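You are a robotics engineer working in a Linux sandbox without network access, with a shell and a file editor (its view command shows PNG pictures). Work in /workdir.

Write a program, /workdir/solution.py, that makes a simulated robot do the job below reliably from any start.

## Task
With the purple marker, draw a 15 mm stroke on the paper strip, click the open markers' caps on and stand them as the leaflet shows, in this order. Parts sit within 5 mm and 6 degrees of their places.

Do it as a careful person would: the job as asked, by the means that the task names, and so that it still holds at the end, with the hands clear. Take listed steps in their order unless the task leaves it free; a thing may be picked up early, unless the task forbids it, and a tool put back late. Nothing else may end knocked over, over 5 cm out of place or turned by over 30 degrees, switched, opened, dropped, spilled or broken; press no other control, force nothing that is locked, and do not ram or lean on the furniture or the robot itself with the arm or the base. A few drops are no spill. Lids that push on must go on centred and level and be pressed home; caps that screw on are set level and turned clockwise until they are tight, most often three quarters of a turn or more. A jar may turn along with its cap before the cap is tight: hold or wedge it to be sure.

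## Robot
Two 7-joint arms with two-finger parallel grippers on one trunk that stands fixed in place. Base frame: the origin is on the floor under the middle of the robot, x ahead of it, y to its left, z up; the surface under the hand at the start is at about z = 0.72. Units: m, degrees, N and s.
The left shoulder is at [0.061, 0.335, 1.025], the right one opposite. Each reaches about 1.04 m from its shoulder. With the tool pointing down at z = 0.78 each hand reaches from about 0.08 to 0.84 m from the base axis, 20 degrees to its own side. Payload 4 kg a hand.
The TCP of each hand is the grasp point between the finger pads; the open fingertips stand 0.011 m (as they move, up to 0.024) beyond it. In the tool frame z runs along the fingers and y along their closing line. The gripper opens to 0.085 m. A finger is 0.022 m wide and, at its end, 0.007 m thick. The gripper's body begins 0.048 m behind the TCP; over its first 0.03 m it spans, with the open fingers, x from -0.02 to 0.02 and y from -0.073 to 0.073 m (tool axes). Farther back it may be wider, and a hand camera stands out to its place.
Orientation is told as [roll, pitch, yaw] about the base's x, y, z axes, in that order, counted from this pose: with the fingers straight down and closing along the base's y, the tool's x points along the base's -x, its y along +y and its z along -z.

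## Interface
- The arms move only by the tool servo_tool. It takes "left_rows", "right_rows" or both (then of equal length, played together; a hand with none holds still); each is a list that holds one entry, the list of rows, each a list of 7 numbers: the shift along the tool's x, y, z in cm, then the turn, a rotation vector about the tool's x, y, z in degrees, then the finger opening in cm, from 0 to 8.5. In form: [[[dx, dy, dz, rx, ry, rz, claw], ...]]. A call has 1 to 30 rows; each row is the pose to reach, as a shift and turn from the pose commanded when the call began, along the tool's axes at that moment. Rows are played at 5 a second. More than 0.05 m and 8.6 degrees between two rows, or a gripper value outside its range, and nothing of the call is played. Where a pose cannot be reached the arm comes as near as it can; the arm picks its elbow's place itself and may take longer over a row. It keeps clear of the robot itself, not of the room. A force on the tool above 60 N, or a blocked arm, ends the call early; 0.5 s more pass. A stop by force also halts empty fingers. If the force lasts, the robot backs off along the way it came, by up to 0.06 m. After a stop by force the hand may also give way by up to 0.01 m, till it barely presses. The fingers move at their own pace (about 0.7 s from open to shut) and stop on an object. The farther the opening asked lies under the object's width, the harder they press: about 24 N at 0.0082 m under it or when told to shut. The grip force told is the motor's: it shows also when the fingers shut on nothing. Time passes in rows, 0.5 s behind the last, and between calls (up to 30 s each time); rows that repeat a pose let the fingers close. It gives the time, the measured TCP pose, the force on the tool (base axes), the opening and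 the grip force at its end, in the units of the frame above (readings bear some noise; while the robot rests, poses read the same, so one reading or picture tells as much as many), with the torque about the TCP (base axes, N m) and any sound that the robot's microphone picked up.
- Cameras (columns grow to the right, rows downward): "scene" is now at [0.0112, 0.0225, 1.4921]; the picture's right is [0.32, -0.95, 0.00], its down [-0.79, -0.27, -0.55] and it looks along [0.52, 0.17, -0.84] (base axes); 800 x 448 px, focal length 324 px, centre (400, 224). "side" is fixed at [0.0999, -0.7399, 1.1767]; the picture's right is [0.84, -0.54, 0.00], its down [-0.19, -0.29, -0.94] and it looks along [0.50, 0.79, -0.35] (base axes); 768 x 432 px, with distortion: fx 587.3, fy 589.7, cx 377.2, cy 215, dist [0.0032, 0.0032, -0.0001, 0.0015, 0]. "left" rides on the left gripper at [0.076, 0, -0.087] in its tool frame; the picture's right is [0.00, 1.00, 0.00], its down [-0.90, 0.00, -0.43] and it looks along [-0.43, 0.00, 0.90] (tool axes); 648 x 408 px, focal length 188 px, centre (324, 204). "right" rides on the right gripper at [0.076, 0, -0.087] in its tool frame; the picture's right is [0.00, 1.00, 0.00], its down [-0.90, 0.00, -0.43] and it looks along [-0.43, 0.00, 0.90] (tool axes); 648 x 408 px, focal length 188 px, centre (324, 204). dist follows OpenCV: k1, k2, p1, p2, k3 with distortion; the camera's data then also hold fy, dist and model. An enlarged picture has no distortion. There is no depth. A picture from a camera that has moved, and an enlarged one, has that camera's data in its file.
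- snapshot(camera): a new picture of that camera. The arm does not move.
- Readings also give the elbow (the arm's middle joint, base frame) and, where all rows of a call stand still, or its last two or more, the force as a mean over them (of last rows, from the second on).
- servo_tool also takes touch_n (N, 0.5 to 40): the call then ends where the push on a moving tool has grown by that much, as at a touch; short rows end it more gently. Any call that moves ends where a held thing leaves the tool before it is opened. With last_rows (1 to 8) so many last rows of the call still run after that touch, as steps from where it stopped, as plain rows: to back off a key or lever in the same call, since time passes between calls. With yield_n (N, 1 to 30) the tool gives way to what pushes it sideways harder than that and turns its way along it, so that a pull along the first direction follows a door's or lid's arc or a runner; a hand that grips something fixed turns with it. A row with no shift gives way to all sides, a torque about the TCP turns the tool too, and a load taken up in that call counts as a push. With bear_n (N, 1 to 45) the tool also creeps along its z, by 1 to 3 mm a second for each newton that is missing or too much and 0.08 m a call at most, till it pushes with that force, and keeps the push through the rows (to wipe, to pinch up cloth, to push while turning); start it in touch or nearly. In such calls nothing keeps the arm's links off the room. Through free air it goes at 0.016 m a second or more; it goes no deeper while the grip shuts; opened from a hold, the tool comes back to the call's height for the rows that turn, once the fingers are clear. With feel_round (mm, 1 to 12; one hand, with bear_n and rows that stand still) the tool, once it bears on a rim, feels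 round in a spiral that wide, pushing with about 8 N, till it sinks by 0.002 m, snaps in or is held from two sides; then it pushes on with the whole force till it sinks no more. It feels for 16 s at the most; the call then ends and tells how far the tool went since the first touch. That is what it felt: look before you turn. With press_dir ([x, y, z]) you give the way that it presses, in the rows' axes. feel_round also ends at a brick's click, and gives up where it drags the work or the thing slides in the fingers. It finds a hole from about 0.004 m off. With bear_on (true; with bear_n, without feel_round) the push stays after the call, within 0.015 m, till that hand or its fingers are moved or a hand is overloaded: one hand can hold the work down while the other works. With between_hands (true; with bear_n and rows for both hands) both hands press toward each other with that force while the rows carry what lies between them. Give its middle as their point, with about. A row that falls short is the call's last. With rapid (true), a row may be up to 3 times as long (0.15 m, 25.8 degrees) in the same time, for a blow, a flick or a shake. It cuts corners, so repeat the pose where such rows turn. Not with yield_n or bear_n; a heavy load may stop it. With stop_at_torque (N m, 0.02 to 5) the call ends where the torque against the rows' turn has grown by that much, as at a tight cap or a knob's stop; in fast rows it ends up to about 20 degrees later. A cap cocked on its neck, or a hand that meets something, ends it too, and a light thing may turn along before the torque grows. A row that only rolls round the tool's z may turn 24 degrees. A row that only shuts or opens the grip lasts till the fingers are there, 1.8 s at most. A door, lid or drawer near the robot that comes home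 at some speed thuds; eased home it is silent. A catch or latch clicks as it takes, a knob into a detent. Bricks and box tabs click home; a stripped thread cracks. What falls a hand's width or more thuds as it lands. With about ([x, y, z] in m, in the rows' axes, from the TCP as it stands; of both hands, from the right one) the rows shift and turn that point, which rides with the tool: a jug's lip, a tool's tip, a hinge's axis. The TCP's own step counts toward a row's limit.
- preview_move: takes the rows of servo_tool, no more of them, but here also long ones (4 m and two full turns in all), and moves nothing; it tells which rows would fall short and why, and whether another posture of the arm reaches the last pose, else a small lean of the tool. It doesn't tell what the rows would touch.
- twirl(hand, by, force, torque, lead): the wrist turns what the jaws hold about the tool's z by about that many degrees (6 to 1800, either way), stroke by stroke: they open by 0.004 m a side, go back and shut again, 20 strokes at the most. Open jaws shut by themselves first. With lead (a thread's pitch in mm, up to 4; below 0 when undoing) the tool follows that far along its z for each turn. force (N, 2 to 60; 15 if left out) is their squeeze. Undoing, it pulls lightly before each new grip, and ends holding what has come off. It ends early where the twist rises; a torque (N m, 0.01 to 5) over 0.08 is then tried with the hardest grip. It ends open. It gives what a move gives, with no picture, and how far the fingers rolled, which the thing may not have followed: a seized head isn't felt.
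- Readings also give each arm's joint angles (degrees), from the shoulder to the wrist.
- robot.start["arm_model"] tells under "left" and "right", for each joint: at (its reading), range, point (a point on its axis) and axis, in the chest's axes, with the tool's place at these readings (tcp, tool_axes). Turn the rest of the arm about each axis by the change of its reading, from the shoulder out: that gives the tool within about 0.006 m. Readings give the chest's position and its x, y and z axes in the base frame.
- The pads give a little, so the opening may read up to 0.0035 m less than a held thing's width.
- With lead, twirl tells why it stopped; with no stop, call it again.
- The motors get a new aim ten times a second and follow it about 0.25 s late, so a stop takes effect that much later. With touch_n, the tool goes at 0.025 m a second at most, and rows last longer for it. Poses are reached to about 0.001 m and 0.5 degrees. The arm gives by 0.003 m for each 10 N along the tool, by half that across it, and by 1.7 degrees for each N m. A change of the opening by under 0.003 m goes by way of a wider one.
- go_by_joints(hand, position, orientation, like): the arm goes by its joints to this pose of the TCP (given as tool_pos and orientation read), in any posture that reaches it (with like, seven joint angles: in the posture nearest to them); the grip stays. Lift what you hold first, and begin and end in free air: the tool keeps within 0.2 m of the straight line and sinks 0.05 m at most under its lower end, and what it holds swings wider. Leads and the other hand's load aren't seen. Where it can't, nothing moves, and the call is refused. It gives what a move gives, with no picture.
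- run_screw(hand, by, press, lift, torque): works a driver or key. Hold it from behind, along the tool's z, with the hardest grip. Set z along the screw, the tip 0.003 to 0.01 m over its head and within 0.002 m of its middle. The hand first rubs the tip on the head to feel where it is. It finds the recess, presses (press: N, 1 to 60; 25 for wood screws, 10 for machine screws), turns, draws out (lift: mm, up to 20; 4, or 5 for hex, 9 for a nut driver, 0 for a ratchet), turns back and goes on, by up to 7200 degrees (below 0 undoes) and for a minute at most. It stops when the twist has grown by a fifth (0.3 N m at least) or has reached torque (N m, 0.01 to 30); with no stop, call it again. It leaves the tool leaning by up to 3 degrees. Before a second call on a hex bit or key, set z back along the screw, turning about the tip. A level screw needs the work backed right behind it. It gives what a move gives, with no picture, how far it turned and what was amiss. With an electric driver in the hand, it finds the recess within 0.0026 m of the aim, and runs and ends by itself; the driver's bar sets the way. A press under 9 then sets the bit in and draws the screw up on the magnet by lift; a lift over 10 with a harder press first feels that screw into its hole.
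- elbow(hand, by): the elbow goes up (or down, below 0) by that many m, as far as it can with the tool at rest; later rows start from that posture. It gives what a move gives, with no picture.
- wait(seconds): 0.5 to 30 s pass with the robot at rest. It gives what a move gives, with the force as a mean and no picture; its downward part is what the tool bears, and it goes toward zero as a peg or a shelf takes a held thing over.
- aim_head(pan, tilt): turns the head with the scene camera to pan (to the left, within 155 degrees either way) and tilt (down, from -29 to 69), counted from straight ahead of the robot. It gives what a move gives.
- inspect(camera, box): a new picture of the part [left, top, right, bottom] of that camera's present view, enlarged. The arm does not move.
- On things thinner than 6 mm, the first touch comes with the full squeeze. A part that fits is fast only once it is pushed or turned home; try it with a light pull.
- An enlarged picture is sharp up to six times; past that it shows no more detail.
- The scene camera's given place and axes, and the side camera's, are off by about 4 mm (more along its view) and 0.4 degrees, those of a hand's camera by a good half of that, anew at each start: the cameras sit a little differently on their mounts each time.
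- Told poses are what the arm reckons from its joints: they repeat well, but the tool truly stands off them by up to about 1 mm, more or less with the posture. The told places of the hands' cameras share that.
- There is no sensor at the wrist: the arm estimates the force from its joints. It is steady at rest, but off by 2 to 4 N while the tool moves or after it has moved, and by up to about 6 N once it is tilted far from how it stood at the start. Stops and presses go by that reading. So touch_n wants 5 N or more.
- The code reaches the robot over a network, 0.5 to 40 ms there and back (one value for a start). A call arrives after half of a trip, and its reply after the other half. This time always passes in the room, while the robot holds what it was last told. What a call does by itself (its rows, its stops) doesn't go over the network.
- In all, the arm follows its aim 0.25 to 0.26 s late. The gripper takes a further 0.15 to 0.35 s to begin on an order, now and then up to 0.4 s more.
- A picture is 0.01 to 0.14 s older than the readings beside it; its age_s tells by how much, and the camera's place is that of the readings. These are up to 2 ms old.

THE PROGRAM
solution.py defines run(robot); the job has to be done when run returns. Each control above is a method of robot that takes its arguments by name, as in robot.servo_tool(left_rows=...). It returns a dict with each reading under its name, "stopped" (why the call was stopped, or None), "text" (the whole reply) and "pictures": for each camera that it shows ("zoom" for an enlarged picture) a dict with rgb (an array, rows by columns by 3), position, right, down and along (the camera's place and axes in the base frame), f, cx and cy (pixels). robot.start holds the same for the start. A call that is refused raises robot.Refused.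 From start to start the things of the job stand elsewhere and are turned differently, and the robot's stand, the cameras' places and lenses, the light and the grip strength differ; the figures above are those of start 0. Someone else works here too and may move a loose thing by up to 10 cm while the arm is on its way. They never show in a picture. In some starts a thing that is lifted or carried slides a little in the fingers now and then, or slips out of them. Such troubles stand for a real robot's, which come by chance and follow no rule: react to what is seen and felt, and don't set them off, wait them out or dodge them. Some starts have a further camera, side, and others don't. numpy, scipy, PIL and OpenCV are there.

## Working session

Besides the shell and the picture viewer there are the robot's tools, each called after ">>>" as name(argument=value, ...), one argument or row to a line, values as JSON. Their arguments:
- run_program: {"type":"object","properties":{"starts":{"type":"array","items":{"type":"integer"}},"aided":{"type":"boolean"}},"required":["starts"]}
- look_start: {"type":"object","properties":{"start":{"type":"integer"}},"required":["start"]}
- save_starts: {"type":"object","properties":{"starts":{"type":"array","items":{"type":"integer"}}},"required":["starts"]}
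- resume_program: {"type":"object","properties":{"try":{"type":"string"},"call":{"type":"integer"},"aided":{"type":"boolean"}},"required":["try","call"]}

Start 0 reads:
t: 0.0
left_tool_pos: [0.4586, 0.4274, 1.0397]
left_orientation: [0.0, 0.0, 0.0]
left_contact_force: [0.0, 0.0, 0.0]
left_ft_torque: [0.0, 0.0, 0.0]
left_finger_gap: 0.0851
left_gripper_force: 0.1
left_joint angles: [12.5, 15.9, 35.1, 91.4, -9.4, 75.6, -156.1]
left_elbow: [0.178, 0.311, 1.4279]
right_tool_pos: [0.3759, 0.0063, 1.0809]
right_orientation: [0.1, 0.0, -0.1]
right_contact_force: [0.0, 0.0, 0.0]
right_ft_torque: [0.0, 0.0, 0.0]
right_finger_gap: 0.0851
right_gripper_force: 0.1
right_joint angles: [46.7, 20.6, 0.2, 74.6, -0.1, 84.8, 133.4]
right_elbow: [0.165, -0.2258, 1.419]
chest position: [0.0002, -0.0001, 1.0248]
chest axes: [[1.0, -0.0002, 0.0], [0.0002, 1.0, 0.0], [0.0, 0.0, 1.0]]
head pan, tilt: [18.5, 56.8]
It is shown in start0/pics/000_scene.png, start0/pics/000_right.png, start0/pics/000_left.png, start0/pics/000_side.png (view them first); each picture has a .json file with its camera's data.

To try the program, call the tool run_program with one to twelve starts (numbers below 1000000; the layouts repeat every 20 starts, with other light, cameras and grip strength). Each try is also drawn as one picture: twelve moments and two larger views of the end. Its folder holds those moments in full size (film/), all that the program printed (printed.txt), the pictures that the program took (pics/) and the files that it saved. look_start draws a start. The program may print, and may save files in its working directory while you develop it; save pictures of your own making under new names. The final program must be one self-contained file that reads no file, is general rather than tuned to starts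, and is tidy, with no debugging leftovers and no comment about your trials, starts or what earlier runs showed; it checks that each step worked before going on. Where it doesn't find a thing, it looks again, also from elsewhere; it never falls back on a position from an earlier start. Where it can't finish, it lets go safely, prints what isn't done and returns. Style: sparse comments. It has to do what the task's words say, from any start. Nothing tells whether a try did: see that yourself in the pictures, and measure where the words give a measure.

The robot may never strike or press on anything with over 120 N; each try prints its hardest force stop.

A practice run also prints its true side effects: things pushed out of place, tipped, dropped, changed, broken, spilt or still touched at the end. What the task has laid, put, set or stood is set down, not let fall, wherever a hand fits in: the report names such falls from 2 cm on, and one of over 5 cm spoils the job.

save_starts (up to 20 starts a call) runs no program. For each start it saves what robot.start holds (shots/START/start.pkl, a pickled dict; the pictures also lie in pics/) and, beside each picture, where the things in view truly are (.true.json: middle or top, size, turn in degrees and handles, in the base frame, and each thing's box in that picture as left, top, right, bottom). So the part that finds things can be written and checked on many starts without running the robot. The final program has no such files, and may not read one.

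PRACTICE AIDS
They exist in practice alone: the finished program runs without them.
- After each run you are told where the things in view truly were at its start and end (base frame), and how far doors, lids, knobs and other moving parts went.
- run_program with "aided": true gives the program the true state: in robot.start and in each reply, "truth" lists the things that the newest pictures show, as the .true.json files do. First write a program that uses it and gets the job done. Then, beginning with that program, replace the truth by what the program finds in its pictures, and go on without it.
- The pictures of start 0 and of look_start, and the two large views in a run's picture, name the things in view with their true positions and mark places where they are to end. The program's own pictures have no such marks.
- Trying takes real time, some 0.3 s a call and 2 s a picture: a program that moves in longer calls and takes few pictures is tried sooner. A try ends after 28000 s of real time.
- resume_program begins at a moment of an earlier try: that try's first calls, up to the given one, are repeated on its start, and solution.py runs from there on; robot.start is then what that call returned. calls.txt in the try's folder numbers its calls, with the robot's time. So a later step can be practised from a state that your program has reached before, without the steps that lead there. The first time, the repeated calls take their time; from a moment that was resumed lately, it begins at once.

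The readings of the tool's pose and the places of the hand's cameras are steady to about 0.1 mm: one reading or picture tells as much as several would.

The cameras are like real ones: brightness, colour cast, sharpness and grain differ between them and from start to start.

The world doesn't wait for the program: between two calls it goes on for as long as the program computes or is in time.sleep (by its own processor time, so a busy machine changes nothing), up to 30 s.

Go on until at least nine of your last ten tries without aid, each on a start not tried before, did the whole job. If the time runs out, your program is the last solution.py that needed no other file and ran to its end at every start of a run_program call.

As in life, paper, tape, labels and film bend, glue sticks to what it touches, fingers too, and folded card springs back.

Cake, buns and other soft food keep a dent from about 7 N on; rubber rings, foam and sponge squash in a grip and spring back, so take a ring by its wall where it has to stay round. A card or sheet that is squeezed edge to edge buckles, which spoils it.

```bash
cd /workdir; ls -laR . | head -50; for f in start0/pics/*.json; do echo $f; cat $f; echo; done; nproc; free -g; python3 -c "import cv2, numpy, scipy; print(cv2.__version__, numpy.__version__, scipy.__version__)"
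```

```text
.:
total 16
drwxr-xr-x  4 agent agent 4096 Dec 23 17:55 .
drwxr-xr-x 22 root  root  4096 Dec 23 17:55 ..
drwxr-xr-x  2 agent agent 4096 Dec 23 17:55 pics
drwxr-xr-x  3 agent agent 4096 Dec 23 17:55 start0

./pics:
total 8
drwxr-xr-x 2 agent agent 4096 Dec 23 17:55 .
drwxr-xr-x 4 agent agent 4096 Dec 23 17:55 ..

./start0:
total 12
drwxr-xr-x 3 agent agent 4096 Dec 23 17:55 .
drwxr-xr-x 4 agent agent 4096 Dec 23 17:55 ..
drwxr-xr-x 2 agent agent 4096 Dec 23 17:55 pics

./start0/pics:
total 1808
drwxr-xr-x 2 agent agent   4096 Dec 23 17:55 .
drwxr-xr-x 3 agent agent   4096 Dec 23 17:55 ..
-rw-r--r-- 1 agent agent    191 Jan  1  1970 000_left.json
-rw-r--r-- 1 agent agent 370996 Jan  1  1970 000_left.png
-rw-r--r-- 1 agent agent    196 Jan  1  1970 000_right.json
-rw-r--r-- 1 agent agent 407168 Jan  1  1970 000_right.png
-rw-r--r-- 1 agent agent    196 Jan  1  1970 000_scene.json
-rw-r--r-- 1 agent agent 538561 Jan  1  1970 000_scene.png
-rw-r--r-- 1 agent agent    276 Jan  1  1970 000_side.json
-rw-r--r-- 1 agent agent 500471 Jan  1  1970 000_side.png
start0/pics/000_left.json
{"position": [0.3834, 0.4279, 1.127], "right": [0.002, 1.0, -0.0005], "down": [0.9028, -0.0016, 0.43], "along": [0.43, -0.0013, -0.9028], "f": 187.8, "cx": 324.0, "cy": 204.0, "age_s": 0.107}
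start0/pics/000_right.json
{"position": [0.3001, 0.0057, 1.1682], "right": [0.0033, 1.0, 0.0013], "down": [0.9027, -0.0035, 0.4302], "along": [0.4302, -0.0003, -0.9027], "f": 187.8, "cx": 324.0, "cy": 204.0, "age_s": 0.076}
start0/pics/000_scene.json
{"position": [0.0112, 0.0225, 1.4921], "right": [0.3173, -0.9483, 0.0], "down": [-0.7937, -0.2656, -0.5472], "along": [0.519, 0.1736, -0.837], "f": 323.9, "cx": 400.0, "cy": 224.0, "age_s": 0.079}
start0/pics/000_side.json
{"position": [0.0999, -0.7399, 1.1767], "right": [0.8448, -0.535, 0.0], "down": [-0.1866, -0.2946, -0.9372], "along": [0.5014, 0.7918, -0.3487], "f": 587.3, "cx": 377.2, "cy": 215.0, "fy": 589.7, "dist": [0.0032, 0.0032, -0.0001, 0.0015, 0], "model": "radial", "age_s": 0.099}
2
               total        used        free      shared  buff/cache   available
Mem:               3           0           3           0           0           3
Swap:              0           0           0
4.12.0 2.3.5 1.16.1
```

View /workdir/start0/pics/000_scene.png

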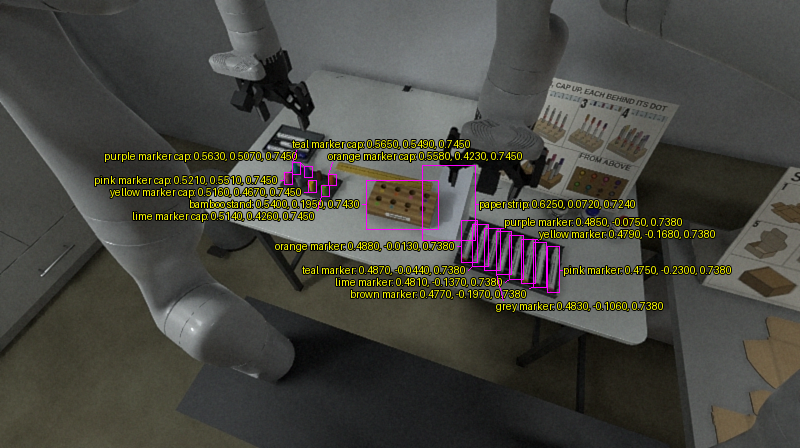

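View /workdir/start0/pics/000_right.png

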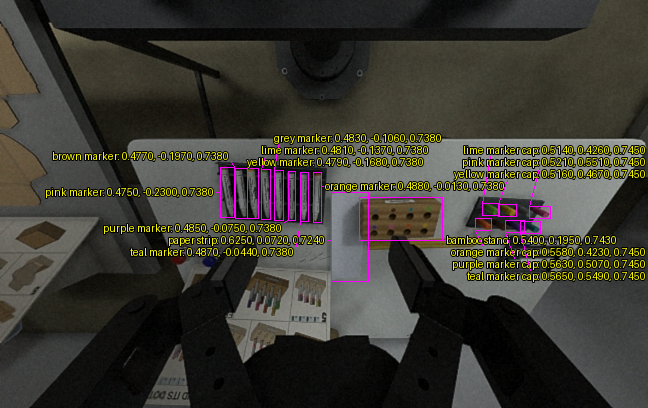

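View /workdir/start0/pics/000_left.png

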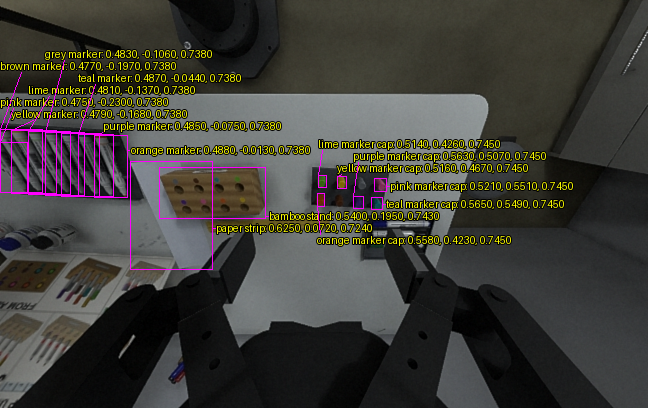

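View /workdir/start0/pics/000_side.png

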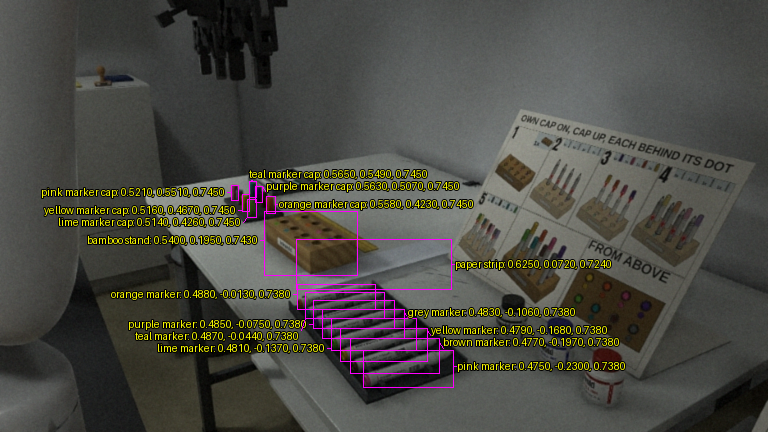

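>>> save_starts(
  starts=[0,1,2,3,4,5,6,7,8,9,10,11,12,13,14,15,16,17,18,19],
)

```text
shots/0: start.pkl, pics/000_scene.true.json, pics/000_right.true.json, pics/000_left.true.json, pics/000_side.true.json
shots/1: start.pkl, pics/000_scene.true.json, pics/000_right.true.json, pics/000_left.true.json, pics/000_side.true.json
shots/2: start.pkl, pics/000_scene.true.json, pics/000_right.true.json, pics/000_left.true.json, pics/000_side.true.json
shots/3: start.pkl, pics/000_scene.true.json, pics/000_right.true.json, pics/000_left.true.json, pics/000_side.true.json
shots/4: start.pkl, pics/000_scene.true.json, pics/000_right.true.json, pics/000_left.true.json, pics/000_side.true.json
shots/5: start.pkl, pics/000_scene.true.json, pics/000_right.true.json, pics/000_left.true.json, pics/000_side.true.json
shots/6: start.pkl, pics/000_scene.true.json, pics/000_right.true.json, pics/000_left.true.json, pics/000_side.true.json
shots/7: start.pkl, pics/000_scene.true.json, pics/000_right.true.json, pics/000_left.true.json, pics/000_side.true.json
shots/8: start.pkl, pics/000_scene.true.json, pics/000_right.true.json, pics/000_left.true.json, pics/000_side.true.json
shots/9: start.pkl, pics/000_scene.true.json, pics/000_right.true.json, pics/000_left.true.json, pics/000_side.true.json
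shots/10: start.pkl, pics/000_scene.true.json, pics/000_right.true.json, pics/000_left.true.json, pics/000_side.true.json
shots/11: start.pkl, pics/000_scene.true.json, pics/000_right.true.json, pics/000_left.true.json, pics/000_side.true.json
shots/12: start.pkl, pics/000_scene.true.json, pics/000_right.true.json, pics/000_left.true.json, pics/000_side.true.json
shots/13: start.pkl, pics/000_scene.true.json, pics/000_right.true.json, pics/000_left.true.json, pics/000_side.true.json
shots/14: start.pkl, pics/000_scene.true.json, pics/000_right.true.json, pics/000_left.true.json, pics/000_side.true.json
shots/15: start.pkl, pics/000_scene.true.json, pics/000_right.true.json, pics/000_left.true.json, pics/000_side.true.json
shots/16: start.pkl, pics/000_scene.true.json, pics/000_right.true.json, pics/000_left.true.json, pics/000_side.true.json
shots/17: start.pkl, pics/000_scene.true.json, pics/000_right.true.json, pics/000_left.true.json, pics/000_side.true.json
shots/18: start.pkl, pics/000_scene.true.json, pics/000_right.true.json, pics/000_left.true.json, pics/000_side.true.json
shots/19: start.pkl, pics/000_scene.true.json, pics/000_right.true.json, pics/000_left.true.json, pics/000_side.true.json
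```

```bash
cd /workdir; ls -R shots/0; cat shots/0/pics/000_scene.true.json; echo; python3 -c "
import pickle
s=pickle.load(open('shots/0/start.pkl','rb'))
for k,v in s.items():
    if k=='pictures':
        for c,p in v.items(): print(c,{a:(b if a!='rgb' else b.shape) for a,b in p.items()})
    else: print(k,':',v)
"
```

```text
shots/0:
pics
start.pkl

shots/0/pics:
000_left.json
000_left.png
000_left.true.json
000_right.json
000_right.png
000_right.true.json
000_scene.json
000_scene.png
000_scene.true.json
000_side.json
000_side.png
000_side.true.json
{"time_s": 0.0, "things": [{"name": "purple marker", "centre": [0.485, -0.075, 0.738], "size": [0.016, 0.016, 0.132], "yaw": -94.0, "tilt": 90, "foot_top_z": [0.727, 0.748], "box": [484, 228, 500, 270]}, {"name": "paper strip", "centre": [0.625, 0.072, 0.724], "corners": [[0.774, 0.028, 0.733], [0.773, 0.123, 0.721], [0.476, 0.118, 0.722], [0.477, 0.024, 0.736]], "top_z": 0.736, "own_corners": [[0.476, 0.118, 0.722], [0.477, 0.024, 0.736], [0.774, 0.028, 0.733], [0.773, 0.123, 0.721]], "lies_open": 1.0, "box": [422, 165, 475, 240]}, {"name": "bamboo stand", "centre": [0.54, 0.195, 0.743], "size": [0.184, 0.096, 0.046], "yaw": -87.0, "tilt": 0, "foot_top_z": [0.72, 0.766], "box": [366, 180, 438, 229]}, {"name": "yellow marker", "centre": [0.479, -0.168, 0.738], "size": [0.016, 0.016, 0.132], "yaw": -94.0, "tilt": 90, "foot_top_z": [0.727, 0.748], "box": [521, 239, 535, 283]}, {"name": "orange marker", "centre": [0.488, -0.013, 0.738], "size": [0.016, 0.016, 0.132], "yaw": -93.0, "tilt": 90, "foot_top_z": [0.729, 0.746], "box": [461, 220, 477, 262]}, {"name": "pink marker", "centre": [0.475, -0.23, 0.738], "size": [0.016, 0.016, 0.132], "yaw": -94.0, "tilt": 90, "foot_top_z": [0.727, 0.748], "box": [547, 246, 559, 292]},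 {"name": "lime marker", "centre": [0.481, -0.137, 0.738], "size": [0.016, 0.016, 0.132], "yaw": -94.0, "tilt": 90, "foot_top_z": [0.727, 0.748], "box": [509, 235, 523, 279]}, {"name": "teal marker", "centre": [0.487, -0.044, 0.738], "size": [0.016, 0.016, 0.132], "yaw": -94.0, "tilt": 90, "foot_top_z": [0.727, 0.748], "box": [472, 224, 488, 266]}, {"name": "brown marker", "centre": [0.477, -0.197, 0.738], "size": [0.016, 0.016, 0.132], "yaw": -94.0, "tilt": 90, "foot_top_z": [0.729, 0.746], "box": [533, 242, 546, 287]}, {"name": "grey marker", "centre": [0.483, -0.106, 0.738], "size": [0.016, 0.016, 0.132], "yaw": -93.0, "tilt": 90, "foot_top_z": [0.729, 0.746], "box": [496, 231, 511, 274]}, {"name": "yellow marker cap", "centre": [0.516, 0.467, 0.745], "size": [0.017, 0.017, 0.034], "yaw": -94.0, "tilt": 0, "foot_top_z": [0.728, 0.762], "box": [308, 180, 316, 192]}, {"name": "orange marker cap", "centre": [0.558, 0.423, 0.745], "size": [0.017, 0.017, 0.034], "yaw": -94.0, "tilt": 0, "foot_top_z": [0.728, 0.762], "box": [328, 174, 336, 185]}, {"name": "pink marker cap", "centre": [0.521, 0.551, 0.745], "size": [0.017, 0.017, 0.034], "yaw": -94.0, "tilt": 0, "foot_top_z": [0.728, 0.762], "box": [284, 172, 292, 184]}, {"name": "purple marker cap", "centre": [0.563, 0.507, 0.745], "size": [0.017, 0.017, 0.034], "yaw": -94.0, "tilt": 0, "foot_top_z": [0.728, 0.762], "box": [304, 166, 312, 177]}, {"name": "lime marker cap", "centre": [0.514, 0.426, 0.745], "size": [0.017, 0.017, 0.034], "yaw": -94.0, "tilt": 0, "foot_top_z": [0.728, 0.762], "box": [321, 185, 329, 196]}, {"name": "teal marker cap", "centre": [0.565, 0.549, 0.745], "size": [0.017, 0.017, 0.034], "yaw": -94.0, "tilt": 0, "foot_top_z": [0.728, 0.762], "box": [292, 162, 300, 174]}]}
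stopped : None
text : t: 0.0
left_tool_pos: [0.4586, 0.4274, 1.0397]
left_orientation: [0.0, 0.0, 0.0]
left_contact_force: [0.0, 0.0, 0.0]
left_ft_torque: [0.0, 0.0, 0.0]
left_finger_gap: 0.0851
left_gripper_force: 0.1
left_joint angles: [12.5, 15.9, 35.1, 91.4, -9.4, 75.6, -156.1]
left_elbow: [0.178, 0.311, 1.4279]
right_tool_pos: [0.3759, 0.0063, 1.0809]
right_orientation: [0.1, 0.0, -0.1]
right_contact_force: [0.0, 0.0, 0.0]
right_ft_torque: [0.0, 0.0, 0.0]
right_finger_gap: 0.0851
right_gripper_force: 0.1
right_joint angles: [46.7, 20.6, 0.2, 74.6, -0.1, 84.8, 133.4]
right_elbow: [0.165, -0.2258, 1.419]
chest position: [0.0002, -0.0001, 1.0248]
chest axes: [[1.0, -0.0002, 0.0], [0.0002, 1.0, 0.0], [0.0, 0.0, 1.0]]
head pan, tilt: [18.5, 56.8]
t : 0.0
left_tool_pos : [0.4586, 0.4274, 1.0397]
left_orientation : [0.0, 0.0, 0.0]
left_contact_force : [0.0, 0.0, 0.0]
left_ft_torque : [0.0, 0.0, 0.0]
left_finger_gap : 0.0851
left_gripper_force : 0.1
left_joint angles : [12.5, 15.9, 35.1, 91.4, -9.4, 75.6, -156.1]
left_elbow : [0.178, 0.311, 1.4279]
right_tool_pos : [0.3759, 0.0063, 1.0809]
right_orientation : [0.1, 0.0, -0.1]
right_contact_force : [0.0, 0.0, 0.0]
right_ft_torque : [0.0, 0.0, 0.0]
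right_finger_gap : 0.0851
right_gripper_force : 0.1
right_joint angles : [46.7, 20.6, 0.2, 74.6, -0.1, 84.8, 133.4]
right_elbow : [0.165, -0.2258, 1.419]
chest position : [0.0002, -0.0001, 1.0248]
chest axes : [[1.0, -0.0002, 0.0], [0.0002, 1.0, 0.0], [0.0, 0.0, 1.0]]
head pan, tilt : [18.5, 56.8]
scene {'position': array([0.0112, 0.0225, 1.4921]), 'right': array([ 0.3173, -0.9483,  0.    ]), 'down': array([-0.7937, -0.2656, -0.5472]), 'along': array([ 0.519 ,  0.1736, -0.837 ]), 'f': 323.9, 'cx': 400.0, 'cy': 224.0, 'age_s': 0.079, 'rgb': (448, 800, 3)}
right {'position': array([0.3001, 0.0057, 1.1682]), 'right': array([0.0033, 1.    , 0.0013]), 'down': array([ 0.9027, -0.0035,  0.4302]), 'along': array([ 4.302e-01, -3.000e-04, -9.027e-01]), 'f': 187.8, 'cx': 324.0, 'cy': 204.0, 'age_s': 0.076, 'rgb': (408, 648, 3)}
left {'position': array([0.3834, 0.4279, 1.127 ]), 'right': array([ 2.e-03,  1.e+00, -5.e-04]), 'down': array([ 0.9028, -0.0016,  0.43  ]), 'along': array([ 0.43  , -0.0013, -0.9028]), 'f': 187.8, 'cx': 324.0, 'cy': 204.0, 'age_s': 0.107, 'rgb': (408, 648, 3)}
side {'position': array([ 0.0999, -0.7399,  1.1767]), 'right': array([ 0.8448, -0.535 ,  0.    ]), 'down': array([-0.1866, -0.2946, -0.9372]), 'along': array([ 0.5014,  0.7918, -0.3487]), 'f': 587.3, 'cx': 377.2, 'cy': 215.0, 'fy': 589.7, 'dist': array([ 0.0032,  0.0032, -0.0001,  0.0015,  0.    ]), 'model': 'radial', 'age_s': 0.099, 'rgb': (432, 768, 3)}
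arm_model : {'left': {'at': [12.5, 15.93, 35.07, 91.42, -9.39, 75.62, -156.13], 'range': [[-175.0, 175.0], [-126.0, 126.0], [-175.0, 175.0], [2.0, 145.0], [-175.0, 175.0], [-117.0, 117.0], [-175.0, 175.0]], 'point': [[0.06, 0.33, -0.1284], [0.0612, 0.3352, 0.0], [0.1189, 0.329, 0.2023], [0.1776, 0.3106, 0.4036], [0.3646, 0.3865, 0.3508], [0.4585, 0.4278, 0.3245], [0.4585, 0.4276, 0.157]], 'axis': [[0.0, 0.0, -1.0], [0.2164, 0.9763, 0.0], [0.268, -0.0594, 0.9616], [-0.3622, 0.9187, 0.1577], [0.8858, 0.3919, -0.2485], [-0.4047, 0.9144, -0.0004], [0.0, -0.0004, -1.0]], 'slides': [False, False, False, False, False, False, False], 'tcp': [0.4586, 0.4275, 0.015], 'tool_axes': [[-1.0, -0.0001, 0.0], [-0.0001, 1.0, -0.0004], [0.0, -0.0004, -1.0]]}, 'right': {'at': [46.7, 20.58, 0.16, 74.57, -0.1, 84.77, 133.41], 'range': [[-175.0, 175.0], [-126.0, 126.0], [-175.0, 175.0], [2.0, 145.0], [-175.0, 175.0], [-117.0, 117.0], [-175.0, 175.0]], 'point': [[0.06, -0.33, -0.1284], [0.0639, -0.3337, 0.0], [0.1193, -0.2842, 0.1969], [0.1654, -0.226, 0.3939], [0.3035, -0.0709, 0.3752], [0.3759, 0.0058, 0.3656], [0.3759, 0.0061, 0.1982]], 'axis': [[0.0, 0.0, 1.0], [-0.7278, 0.6858, 0.0], [-0.2411, -0.2559, -0.9362], [-0.726, 0.6877, -0.001], [-0.6849, -0.723, 0.0899], [-0.7259, 0.6878, 0.0008], [-0.0003, -0.0014, 1.0]], 'slides': [False, False, False, False, False, False, False], 'tcp': [0.3759, 0.0063, 0.0561], 'tool_axes': [[-1.0, 0.0007, -0.0003], [0.0007, 1.0, 0.0014], [0.0003, 0.0014, -1.0]]}}
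```

View /workdir/shots/0/pics/000_side.png

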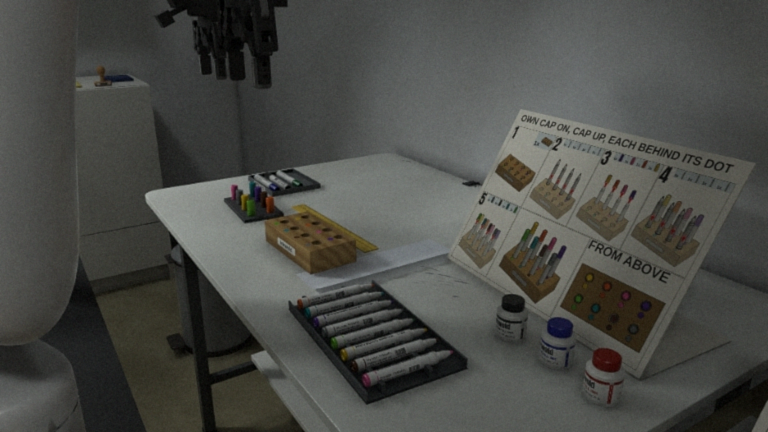

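```bash
cd /workdir; mkdir -p tmp; cat > tools.py <<'E'
import cv2, numpy as np, json, glob
def montage(paths, out, cols=2, scale=1.0, gain=1.0):
    ims=[]
    for p in paths:
        im=cv2.imread(p) if isinstance(p,str) else p
        im=np.clip(im.astype(float)*gain,0,255).astype(np.uint8)
        if scale!=1: im=cv2.resize(im,None,fx=scale,fy=scale,interpolation=cv2.INTER_CUBIC if scale>1 else cv2.INTER_AREA)
        if isinstance(p,str): cv2.putText(im,p[-40:],(5,15),0,0.45,(0,255,255),1)
        ims.append(im)
    h=max(i.shape[0] for i in ims); w=max(i.shape[1] for i in ims)
    rows=(len(ims)+cols-1)//cols
    M=np.zeros((rows*h,cols*w,3),np.uint8)
    for k,i in enumerate(ims):
        M[(k//cols)*h:(k//cols)*h+i.shape[0],(k%cols)*w:(k%cols)*w+i.shape[1]]=i
    cv2.imwrite(out,M)
E
python3 -c "
from tools import *
for b in range(4):
    montage([f'shots/{i}/pics/000_side.png' for i in range(b*6,min(20,b*6+6))],f'tmp/side{b}.png',2,1.0,1.3)
import json
for i in range(20):
    T={}
    for c in ['scene','left','right','side']:
        for t in json.load(open(f'shots/{i}/pics/000_{c}.true.json'))['things']: T[t['name']]=t
    print('---',i)
    for n,t in sorted(T.items(), key=lambda a:('cap' in a[0], a[1]['centre'][1])):
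        print('  ',n,t['centre'],t.get('size'),t.get('yaw'),t.get('tilt'),t.get('foot_top_z'), t.get('corners',''))
" > tmp/layouts.txt; head -120 tmp/layouts.txt
```

```text
--- 0
   pink marker [0.475, -0.23, 0.738] [0.016, 0.016, 0.132] -94.0 90 [0.727, 0.748] 
   brown marker [0.477, -0.197, 0.738] [0.016, 0.016, 0.132] -94.0 90 [0.729, 0.746] 
   yellow marker [0.479, -0.168, 0.738] [0.016, 0.016, 0.132] -94.0 90 [0.727, 0.748] 
   lime marker [0.481, -0.137, 0.738] [0.016, 0.016, 0.132] -94.0 90 [0.727, 0.748] 
   grey marker [0.483, -0.106, 0.738] [0.016, 0.016, 0.132] -93.0 90 [0.729, 0.746] 
   purple marker [0.485, -0.075, 0.738] [0.016, 0.016, 0.132] -94.0 90 [0.727, 0.748] 
   teal marker [0.487, -0.044, 0.738] [0.016, 0.016, 0.132] -94.0 90 [0.727, 0.748] 
   orange marker [0.488, -0.013, 0.738] [0.016, 0.016, 0.132] -93.0 90 [0.729, 0.746] 
   paper strip [0.625, 0.072, 0.724] None None None None [[0.774, 0.028, 0.733], [0.773, 0.123, 0.721], [0.476, 0.118, 0.722], [0.477, 0.024, 0.736]]
   bamboo stand [0.54, 0.195, 0.743] [0.184, 0.096, 0.046] -87.0 0 [0.72, 0.766] 
   orange marker cap [0.558, 0.423, 0.745] [0.017, 0.017, 0.034] -94.0 0 [0.728, 0.762] 
   lime marker cap [0.514, 0.426, 0.745] [0.017, 0.017, 0.034] -94.0 0 [0.728, 0.762] 
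   yellow marker cap [0.516, 0.467, 0.745] [0.017, 0.017, 0.034] -94.0 0 [0.728, 0.762] 
   purple marker cap [0.563, 0.507, 0.745] [0.017, 0.017, 0.034] -94.0 0 [0.728, 0.762] 
   teal marker cap [0.565, 0.549, 0.745] [0.017, 0.017, 0.034] -94.0 0 [0.728, 0.762] 
   pink marker cap [0.521, 0.551, 0.745] [0.017, 0.017, 0.034] -94.0 0 [0.728, 0.762] 
--- 1
   pink marker [0.553, -0.423, 0.738] [0.016, 0.016, 0.132] -95.0 90 [0.727, 0.748] 
   brown marker [0.556, -0.39, 0.738] [0.016, 0.016, 0.132] -94.0 90 [0.729, 0.746] 
   yellow marker [0.558, -0.361, 0.738] [0.016, 0.016, 0.132] -94.0 90 [0.727, 0.748] 
   lime marker [0.561, -0.33, 0.738] [0.016, 0.016, 0.132] -95.0 90 [0.727, 0.748] 
   grey marker [0.563, -0.299, 0.738] [0.016, 0.016, 0.132] -94.0 90 [0.729, 0.746] 
   purple marker [0.566, -0.268, 0.738] [0.016, 0.016, 0.132] -94.0 90 [0.727, 0.748] 
   teal marker [0.568, -0.237, 0.738] [0.016, 0.016, 0.132] -95.0 90 [0.727, 0.748] 
   orange marker [0.57, -0.206, 0.738] [0.016, 0.016, 0.132] -94.0 90 [0.729, 0.746] 
   paper strip [0.725, -0.128, 0.724] None None None None [[0.869, -0.168, 0.747], [0.872, -0.077, 0.727], [0.576, -0.082, 0.722], [0.578, -0.175, 0.739]]
   bamboo stand [0.624, 0.001, 0.743] [0.184, 0.096, 0.046] 99.0 0 [0.72, 0.766] 
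   orange marker cap [0.647, 0.228, 0.745] [0.017, 0.017, 0.034] -94.0 0 [0.728, 0.762] 
   lime marker cap [0.603, 0.232, 0.745] [0.017, 0.017, 0.034] -94.0 0 [0.728, 0.762] 
   yellow marker cap [0.606, 0.274, 0.745] [0.017, 0.017, 0.034] -94.0 0 [0.728, 0.762] 
   purple marker cap [0.653, 0.312, 0.745] [0.017, 0.017, 0.034] -94.0 0 [0.728, 0.762] 
   teal marker cap [0.657, 0.354, 0.745] [0.017, 0.017, 0.034] -94.0 0 [0.728, 0.762] 
   pink marker cap [0.613, 0.357, 0.745] [0.017, 0.017, 0.034] -94.0 0 [0.728, 0.762] 
--- 2
   pink marker [0.518, -0.283, 0.738] [0.016, 0.016, 0.132] -94.0 90 [0.727, 0.748] 
   brown marker [0.52, -0.25, 0.738] [0.016, 0.016, 0.132] -94.0 90 [0.729, 0.746] 
   yellow marker [0.522, -0.221, 0.738] [0.016, 0.016, 0.132] -94.0 90 [0.727, 0.748] 
   lime marker [0.524, -0.19, 0.738] [0.016, 0.016, 0.132] -94.0 90 [0.727, 0.748] 
   grey marker [0.526, -0.159, 0.738] [0.016, 0.016, 0.132] -94.0 90 [0.729, 0.746] 
   purple marker [0.528, -0.128, 0.738] [0.016, 0.016, 0.132] -94.0 90 [0.727, 0.748] 
   teal marker [0.53, -0.097, 0.738] [0.016, 0.016, 0.132] -94.0 90 [0.727, 0.748] 
   orange marker [0.532, -0.066, 0.738] [0.016, 0.016, 0.132] -94.0 90 [0.729, 0.746] 
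   paper strip [0.676, 0.077, 0.724] None None None None [[0.826, 0.119, 0.72], [0.53, 0.13, 0.722], [0.526, 0.036, 0.735], [0.822, 0.029, 0.746]]
   bamboo stand [0.615, 0.212, 0.743] [0.184, 0.096, 0.046] 173.0 0 [0.72, 0.767] 
   orange marker cap [0.603, 0.369, 0.745] [0.017, 0.017, 0.034] -94.0 0 [0.728, 0.762] 
   lime marker cap [0.56, 0.372, 0.745] [0.017, 0.017, 0.034] -94.0 0 [0.728, 0.762] 
   yellow marker cap [0.562, 0.414, 0.745] [0.017, 0.017, 0.034] -94.0 0 [0.728, 0.762] 
   purple marker cap [0.609, 0.453, 0.745] [0.017, 0.017, 0.034] -94.0 0 [0.728, 0.762] 
   teal marker cap [0.612, 0.495, 0.745] [0.017, 0.017, 0.034] -94.0 0 [0.728, 0.762] 
   pink marker cap [0.568, 0.498, 0.745] [0.017, 0.017, 0.034] -94.0 0 [0.728, 0.762] 
--- 3
   pink marker [0.541, -0.281, 0.738] [0.016, 0.016, 0.132] -89.0 90 [0.727, 0.748] 
   brown marker [0.541, -0.248, 0.738] [0.016, 0.016, 0.132] -89.0 90 [0.729, 0.746] 
   yellow marker [0.54, -0.219, 0.738] [0.016, 0.016, 0.132] -89.0 90 [0.727, 0.748] 
   lime marker [0.54, -0.188, 0.738] [0.016, 0.016, 0.132] -89.0 90 [0.727, 0.748] 
   grey marker [0.54, -0.157, 0.738] [0.016, 0.016, 0.132] -89.0 90 [0.729, 0.746] 
   purple marker [0.539, -0.126, 0.738] [0.016, 0.016, 0.132] -89.0 90 [0.727, 0.748] 
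   teal marker [0.539, -0.095, 0.738] [0.016, 0.016, 0.132] -89.0 90 [0.727, 0.748] 
   orange marker [0.539, -0.064, 0.738] [0.016, 0.016, 0.132] -89.0 90 [0.729, 0.746] 
   paper strip [0.676, 0.023, 0.726] None None None None [[0.826, -0.02, 0.734], [0.822, 0.075, 0.72], [0.526, 0.066, 0.723], [0.529, -0.026, 0.744]]
   bamboo stand [0.656, 0.123, 0.745] [0.184, 0.096, 0.046] -52.0 1 [0.72, 0.769] 
   lime marker cap [0.533, 0.375, 0.745] [0.017, 0.017, 0.034] -89.0 0 [0.728, 0.762] 
   orange marker cap [0.577, 0.376, 0.745] [0.017, 0.017, 0.034] -89.0 0 [0.728, 0.762] 
   yellow marker cap [0.532, 0.417, 0.745] [0.017, 0.017, 0.034] -89.0 0 [0.728, 0.762] 
   purple marker cap [0.576, 0.46, 0.745] [0.017, 0.017, 0.034] -89.0 0 [0.728, 0.762] 
   pink marker cap [0.531, 0.501, 0.745] [0.017, 0.017, 0.034] -89.0 0 [0.728, 0.762] 
   teal marker cap [0.575, 0.502, 0.745] [0.017, 0.017, 0.034] -89.0 0 [0.728, 0.762] 
--- 4
   pink marker [0.505, -0.35, 0.738] [0.016, 0.016, 0.132] -93.0 90 [0.727, 0.748] 
   brown marker [0.507, -0.318, 0.738] [0.016, 0.016, 0.132] -93.0 90 [0.729, 0.746] 
   yellow marker [0.508, -0.288, 0.738] [0.016, 0.016, 0.132] -93.0 90 [0.727, 0.748] 
   lime marker [0.51, -0.257, 0.738] [0.016, 0.016, 0.132] -93.0 90 [0.727, 0.748] 
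   grey marker [0.511, -0.226, 0.738] [0.016, 0.016, 0.132] -93.0 90 [0.729, 0.746] 
   purple marker [0.512, -0.195, 0.738] [0.016, 0.016, 0.132] -93.0 90 [0.727, 0.748] 
   teal marker [0.514, -0.164, 0.738] [0.016, 0.016, 0.132] -93.0 90 [0.727, 0.748] 
   orange marker [0.515, -0.133, 0.738] [0.016, 0.016, 0.132] -93.0 90 [0.729, 0.746] 
   paper strip [0.675, -0.027, 0.724] None None None None [[0.824, -0.072, 0.733], [0.823, 0.023, 0.72], [0.526, 0.019, 0.72], [0.527, -0.074, 0.738]]
   bamboo stand [0.635, 0.141, 0.745] [0.184, 0.096, 0.046] 50.0 1 [0.72, 0.769] 
   orange marker cap [0.578, 0.304, 0.745] [0.017, 0.017, 0.034] -93.0 0 [0.728, 0.762] 
   lime marker cap [0.534, 0.306, 0.745] [0.017, 0.017, 0.034] -93.0 0 [0.728, 0.762] 
   yellow marker cap [0.535, 0.348, 0.745] [0.017, 0.017, 0.034] -93.0 0 [0.728, 0.762] 
   purple marker cap [0.581, 0.387, 0.745] [0.017, 0.017, 0.034] -93.0 0 [0.728, 0.762] 
   teal marker cap [0.583, 0.429, 0.745] [0.017, 0.017, 0.034] -93.0 0 [0.728, 0.762] 
   pink marker cap [0.539, 0.431, 0.745] [0.017, 0.017, 0.034] -93.0 0 [0.728, 0.762] 
--- 5
   pink marker [0.502, -0.287, 0.738] [0.016, 0.016, 0.132] -92.0 90 [0.727, 0.748] 
   brown marker [0.503, -0.255, 0.738] [0.016, 0.016, 0.132] -92.0 90 [0.729, 0.746] 
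   yellow marker [0.505, -0.225, 0.738] [0.016, 0.016, 0.132] -92.0 90 [0.727, 0.748] 
   lime marker [0.506, -0.194, 0.738] [0.016, 0.016, 0.132] -92.0 90 [0.727, 0.748] 
   grey marker [0.507, -0.163, 0.738] [0.016, 0.016, 0.132] -92.0 90 [0.729, 0.746] 
   purple marker [0.508, -0.132, 0.738] [0.016, 0.016, 0.132] -92.0 90 [0.727, 0.748] 
   teal marker [0.51, -0.101, 0.738] [0.016, 0.016, 0.132] -92.0 90 [0.727, 0.748] 
   orange marker [0.511, -0.07, 0.738] [0.016, 0.016, 0.132] -92.0 90 [0.729, 0.746] 
   paper strip [0.675, 0.023, 0.724] None None None None [[0.824, -0.022, 0.733], [0.823, 0.073, 0.72], [0.526, 0.069, 0.72], [0.527, -0.024, 0.738]]
   bamboo stand [0.561, 0.176, 0.743] [0.184, 0.096, 0.046] 109.0 0 [0.72, 0.766] 
   orange marker cap [0.571, 0.367, 0.745] [0.017, 0.017, 0.034] -92.0 0 [0.728, 0.762] 
   lime marker cap [0.527, 0.369, 0.745] [0.017, 0.017, 0.034] -92.0 0 [0.728, 0.762] 
   yellow marker cap [0.529, 0.411, 0.745] [0.017, 0.017, 0.034] -92.0 0 [0.728, 0.762] 
   purple marker cap [0.574, 0.451, 0.745] [0.017, 0.017, 0.034] -92.0 0 [0.728, 0.762] 
   teal marker cap [0.576, 0.493, 0.745] [0.017, 0.017, 0.034] -92.0 0 [0.728, 0.762] 
   pink marker cap [0.532, 0.495, 0.745] [0.017, 0.017, 0.034] -92.0 0 [0.728, 0.762] 
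--- 6
   pink marker [0.528, -0.434, 0.738] [0.016, 0.016, 0.132] -90.0 90 [0.727, 0.748] 
   brown marker [0.528, -0.402, 0.738] [0.016, 0.016, 0.132] -90.0 90 [0.729, 0.746] 
   yellow marker [0.528, -0.372, 0.738] [0.016, 0.016, 0.132] -90.0 90 [0.727, 0.748] 
   lime marker [0.529, -0.341, 0.738] [0.016, 0.016, 0.132] -90.0 90 [0.727, 0.748] 
   grey marker [0.529, -0.31, 0.738] [0.016, 0.016, 0.132] -90.0 90 [0.729, 0.746] 
   purple marker [0.529, -0.279, 0.738] [0.016, 0.016, 0.132] -90.0 90 [0.727, 0.748] 
   teal marker [0.529, -0.248, 0.738] [0.016, 0.016, 0.132] -90.0 90 [0.727, 0.748] 
   orange marker [0.529, -0.217, 0.738] [0.016, 0.016, 0.132] -90.0 90 [0.729, 0.746] 
   paper strip [0.675, -0.078, 0.728] None None None None [[0.824, -0.12, 0.742], [0.821, -0.026, 0.724], [0.526, -0.034, 0.724], [0.536, -0.114, 0.769]]
   bamboo stand [0.628, -0.004, 0.743] [0.184, 0.096, 0.046] 104.0 0 [0.72, 0.767] 
   orange marker cap [0.573, 0.222, 0.745] [0.017, 0.017, 0.034] -90.0 0 [0.728, 0.762] 
   lime marker cap [0.529, 0.222, 0.745] [0.017, 0.017, 0.034] -90.0 0 [0.728, 0.762] 
   yellow marker cap [0.529, 0.264, 0.745] [0.017, 0.017, 0.034] -90.0 0 [0.728, 0.762] 
   purple marker cap [0.573, 0.306, 0.745] [0.017, 0.017, 0.034] -90.0 0 [0.728, 0.762] 
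   pink marker cap [0.53, 0.348, 0.745] [0.017, 0.017, 0.034] -90.0 0 [0.728, 0.762] 
   teal marker cap [0.574, 0.348, 0.745] [0.017, 0.017, 0.034] -90.0 0 [0.728, 0.762] 
--- 7
```

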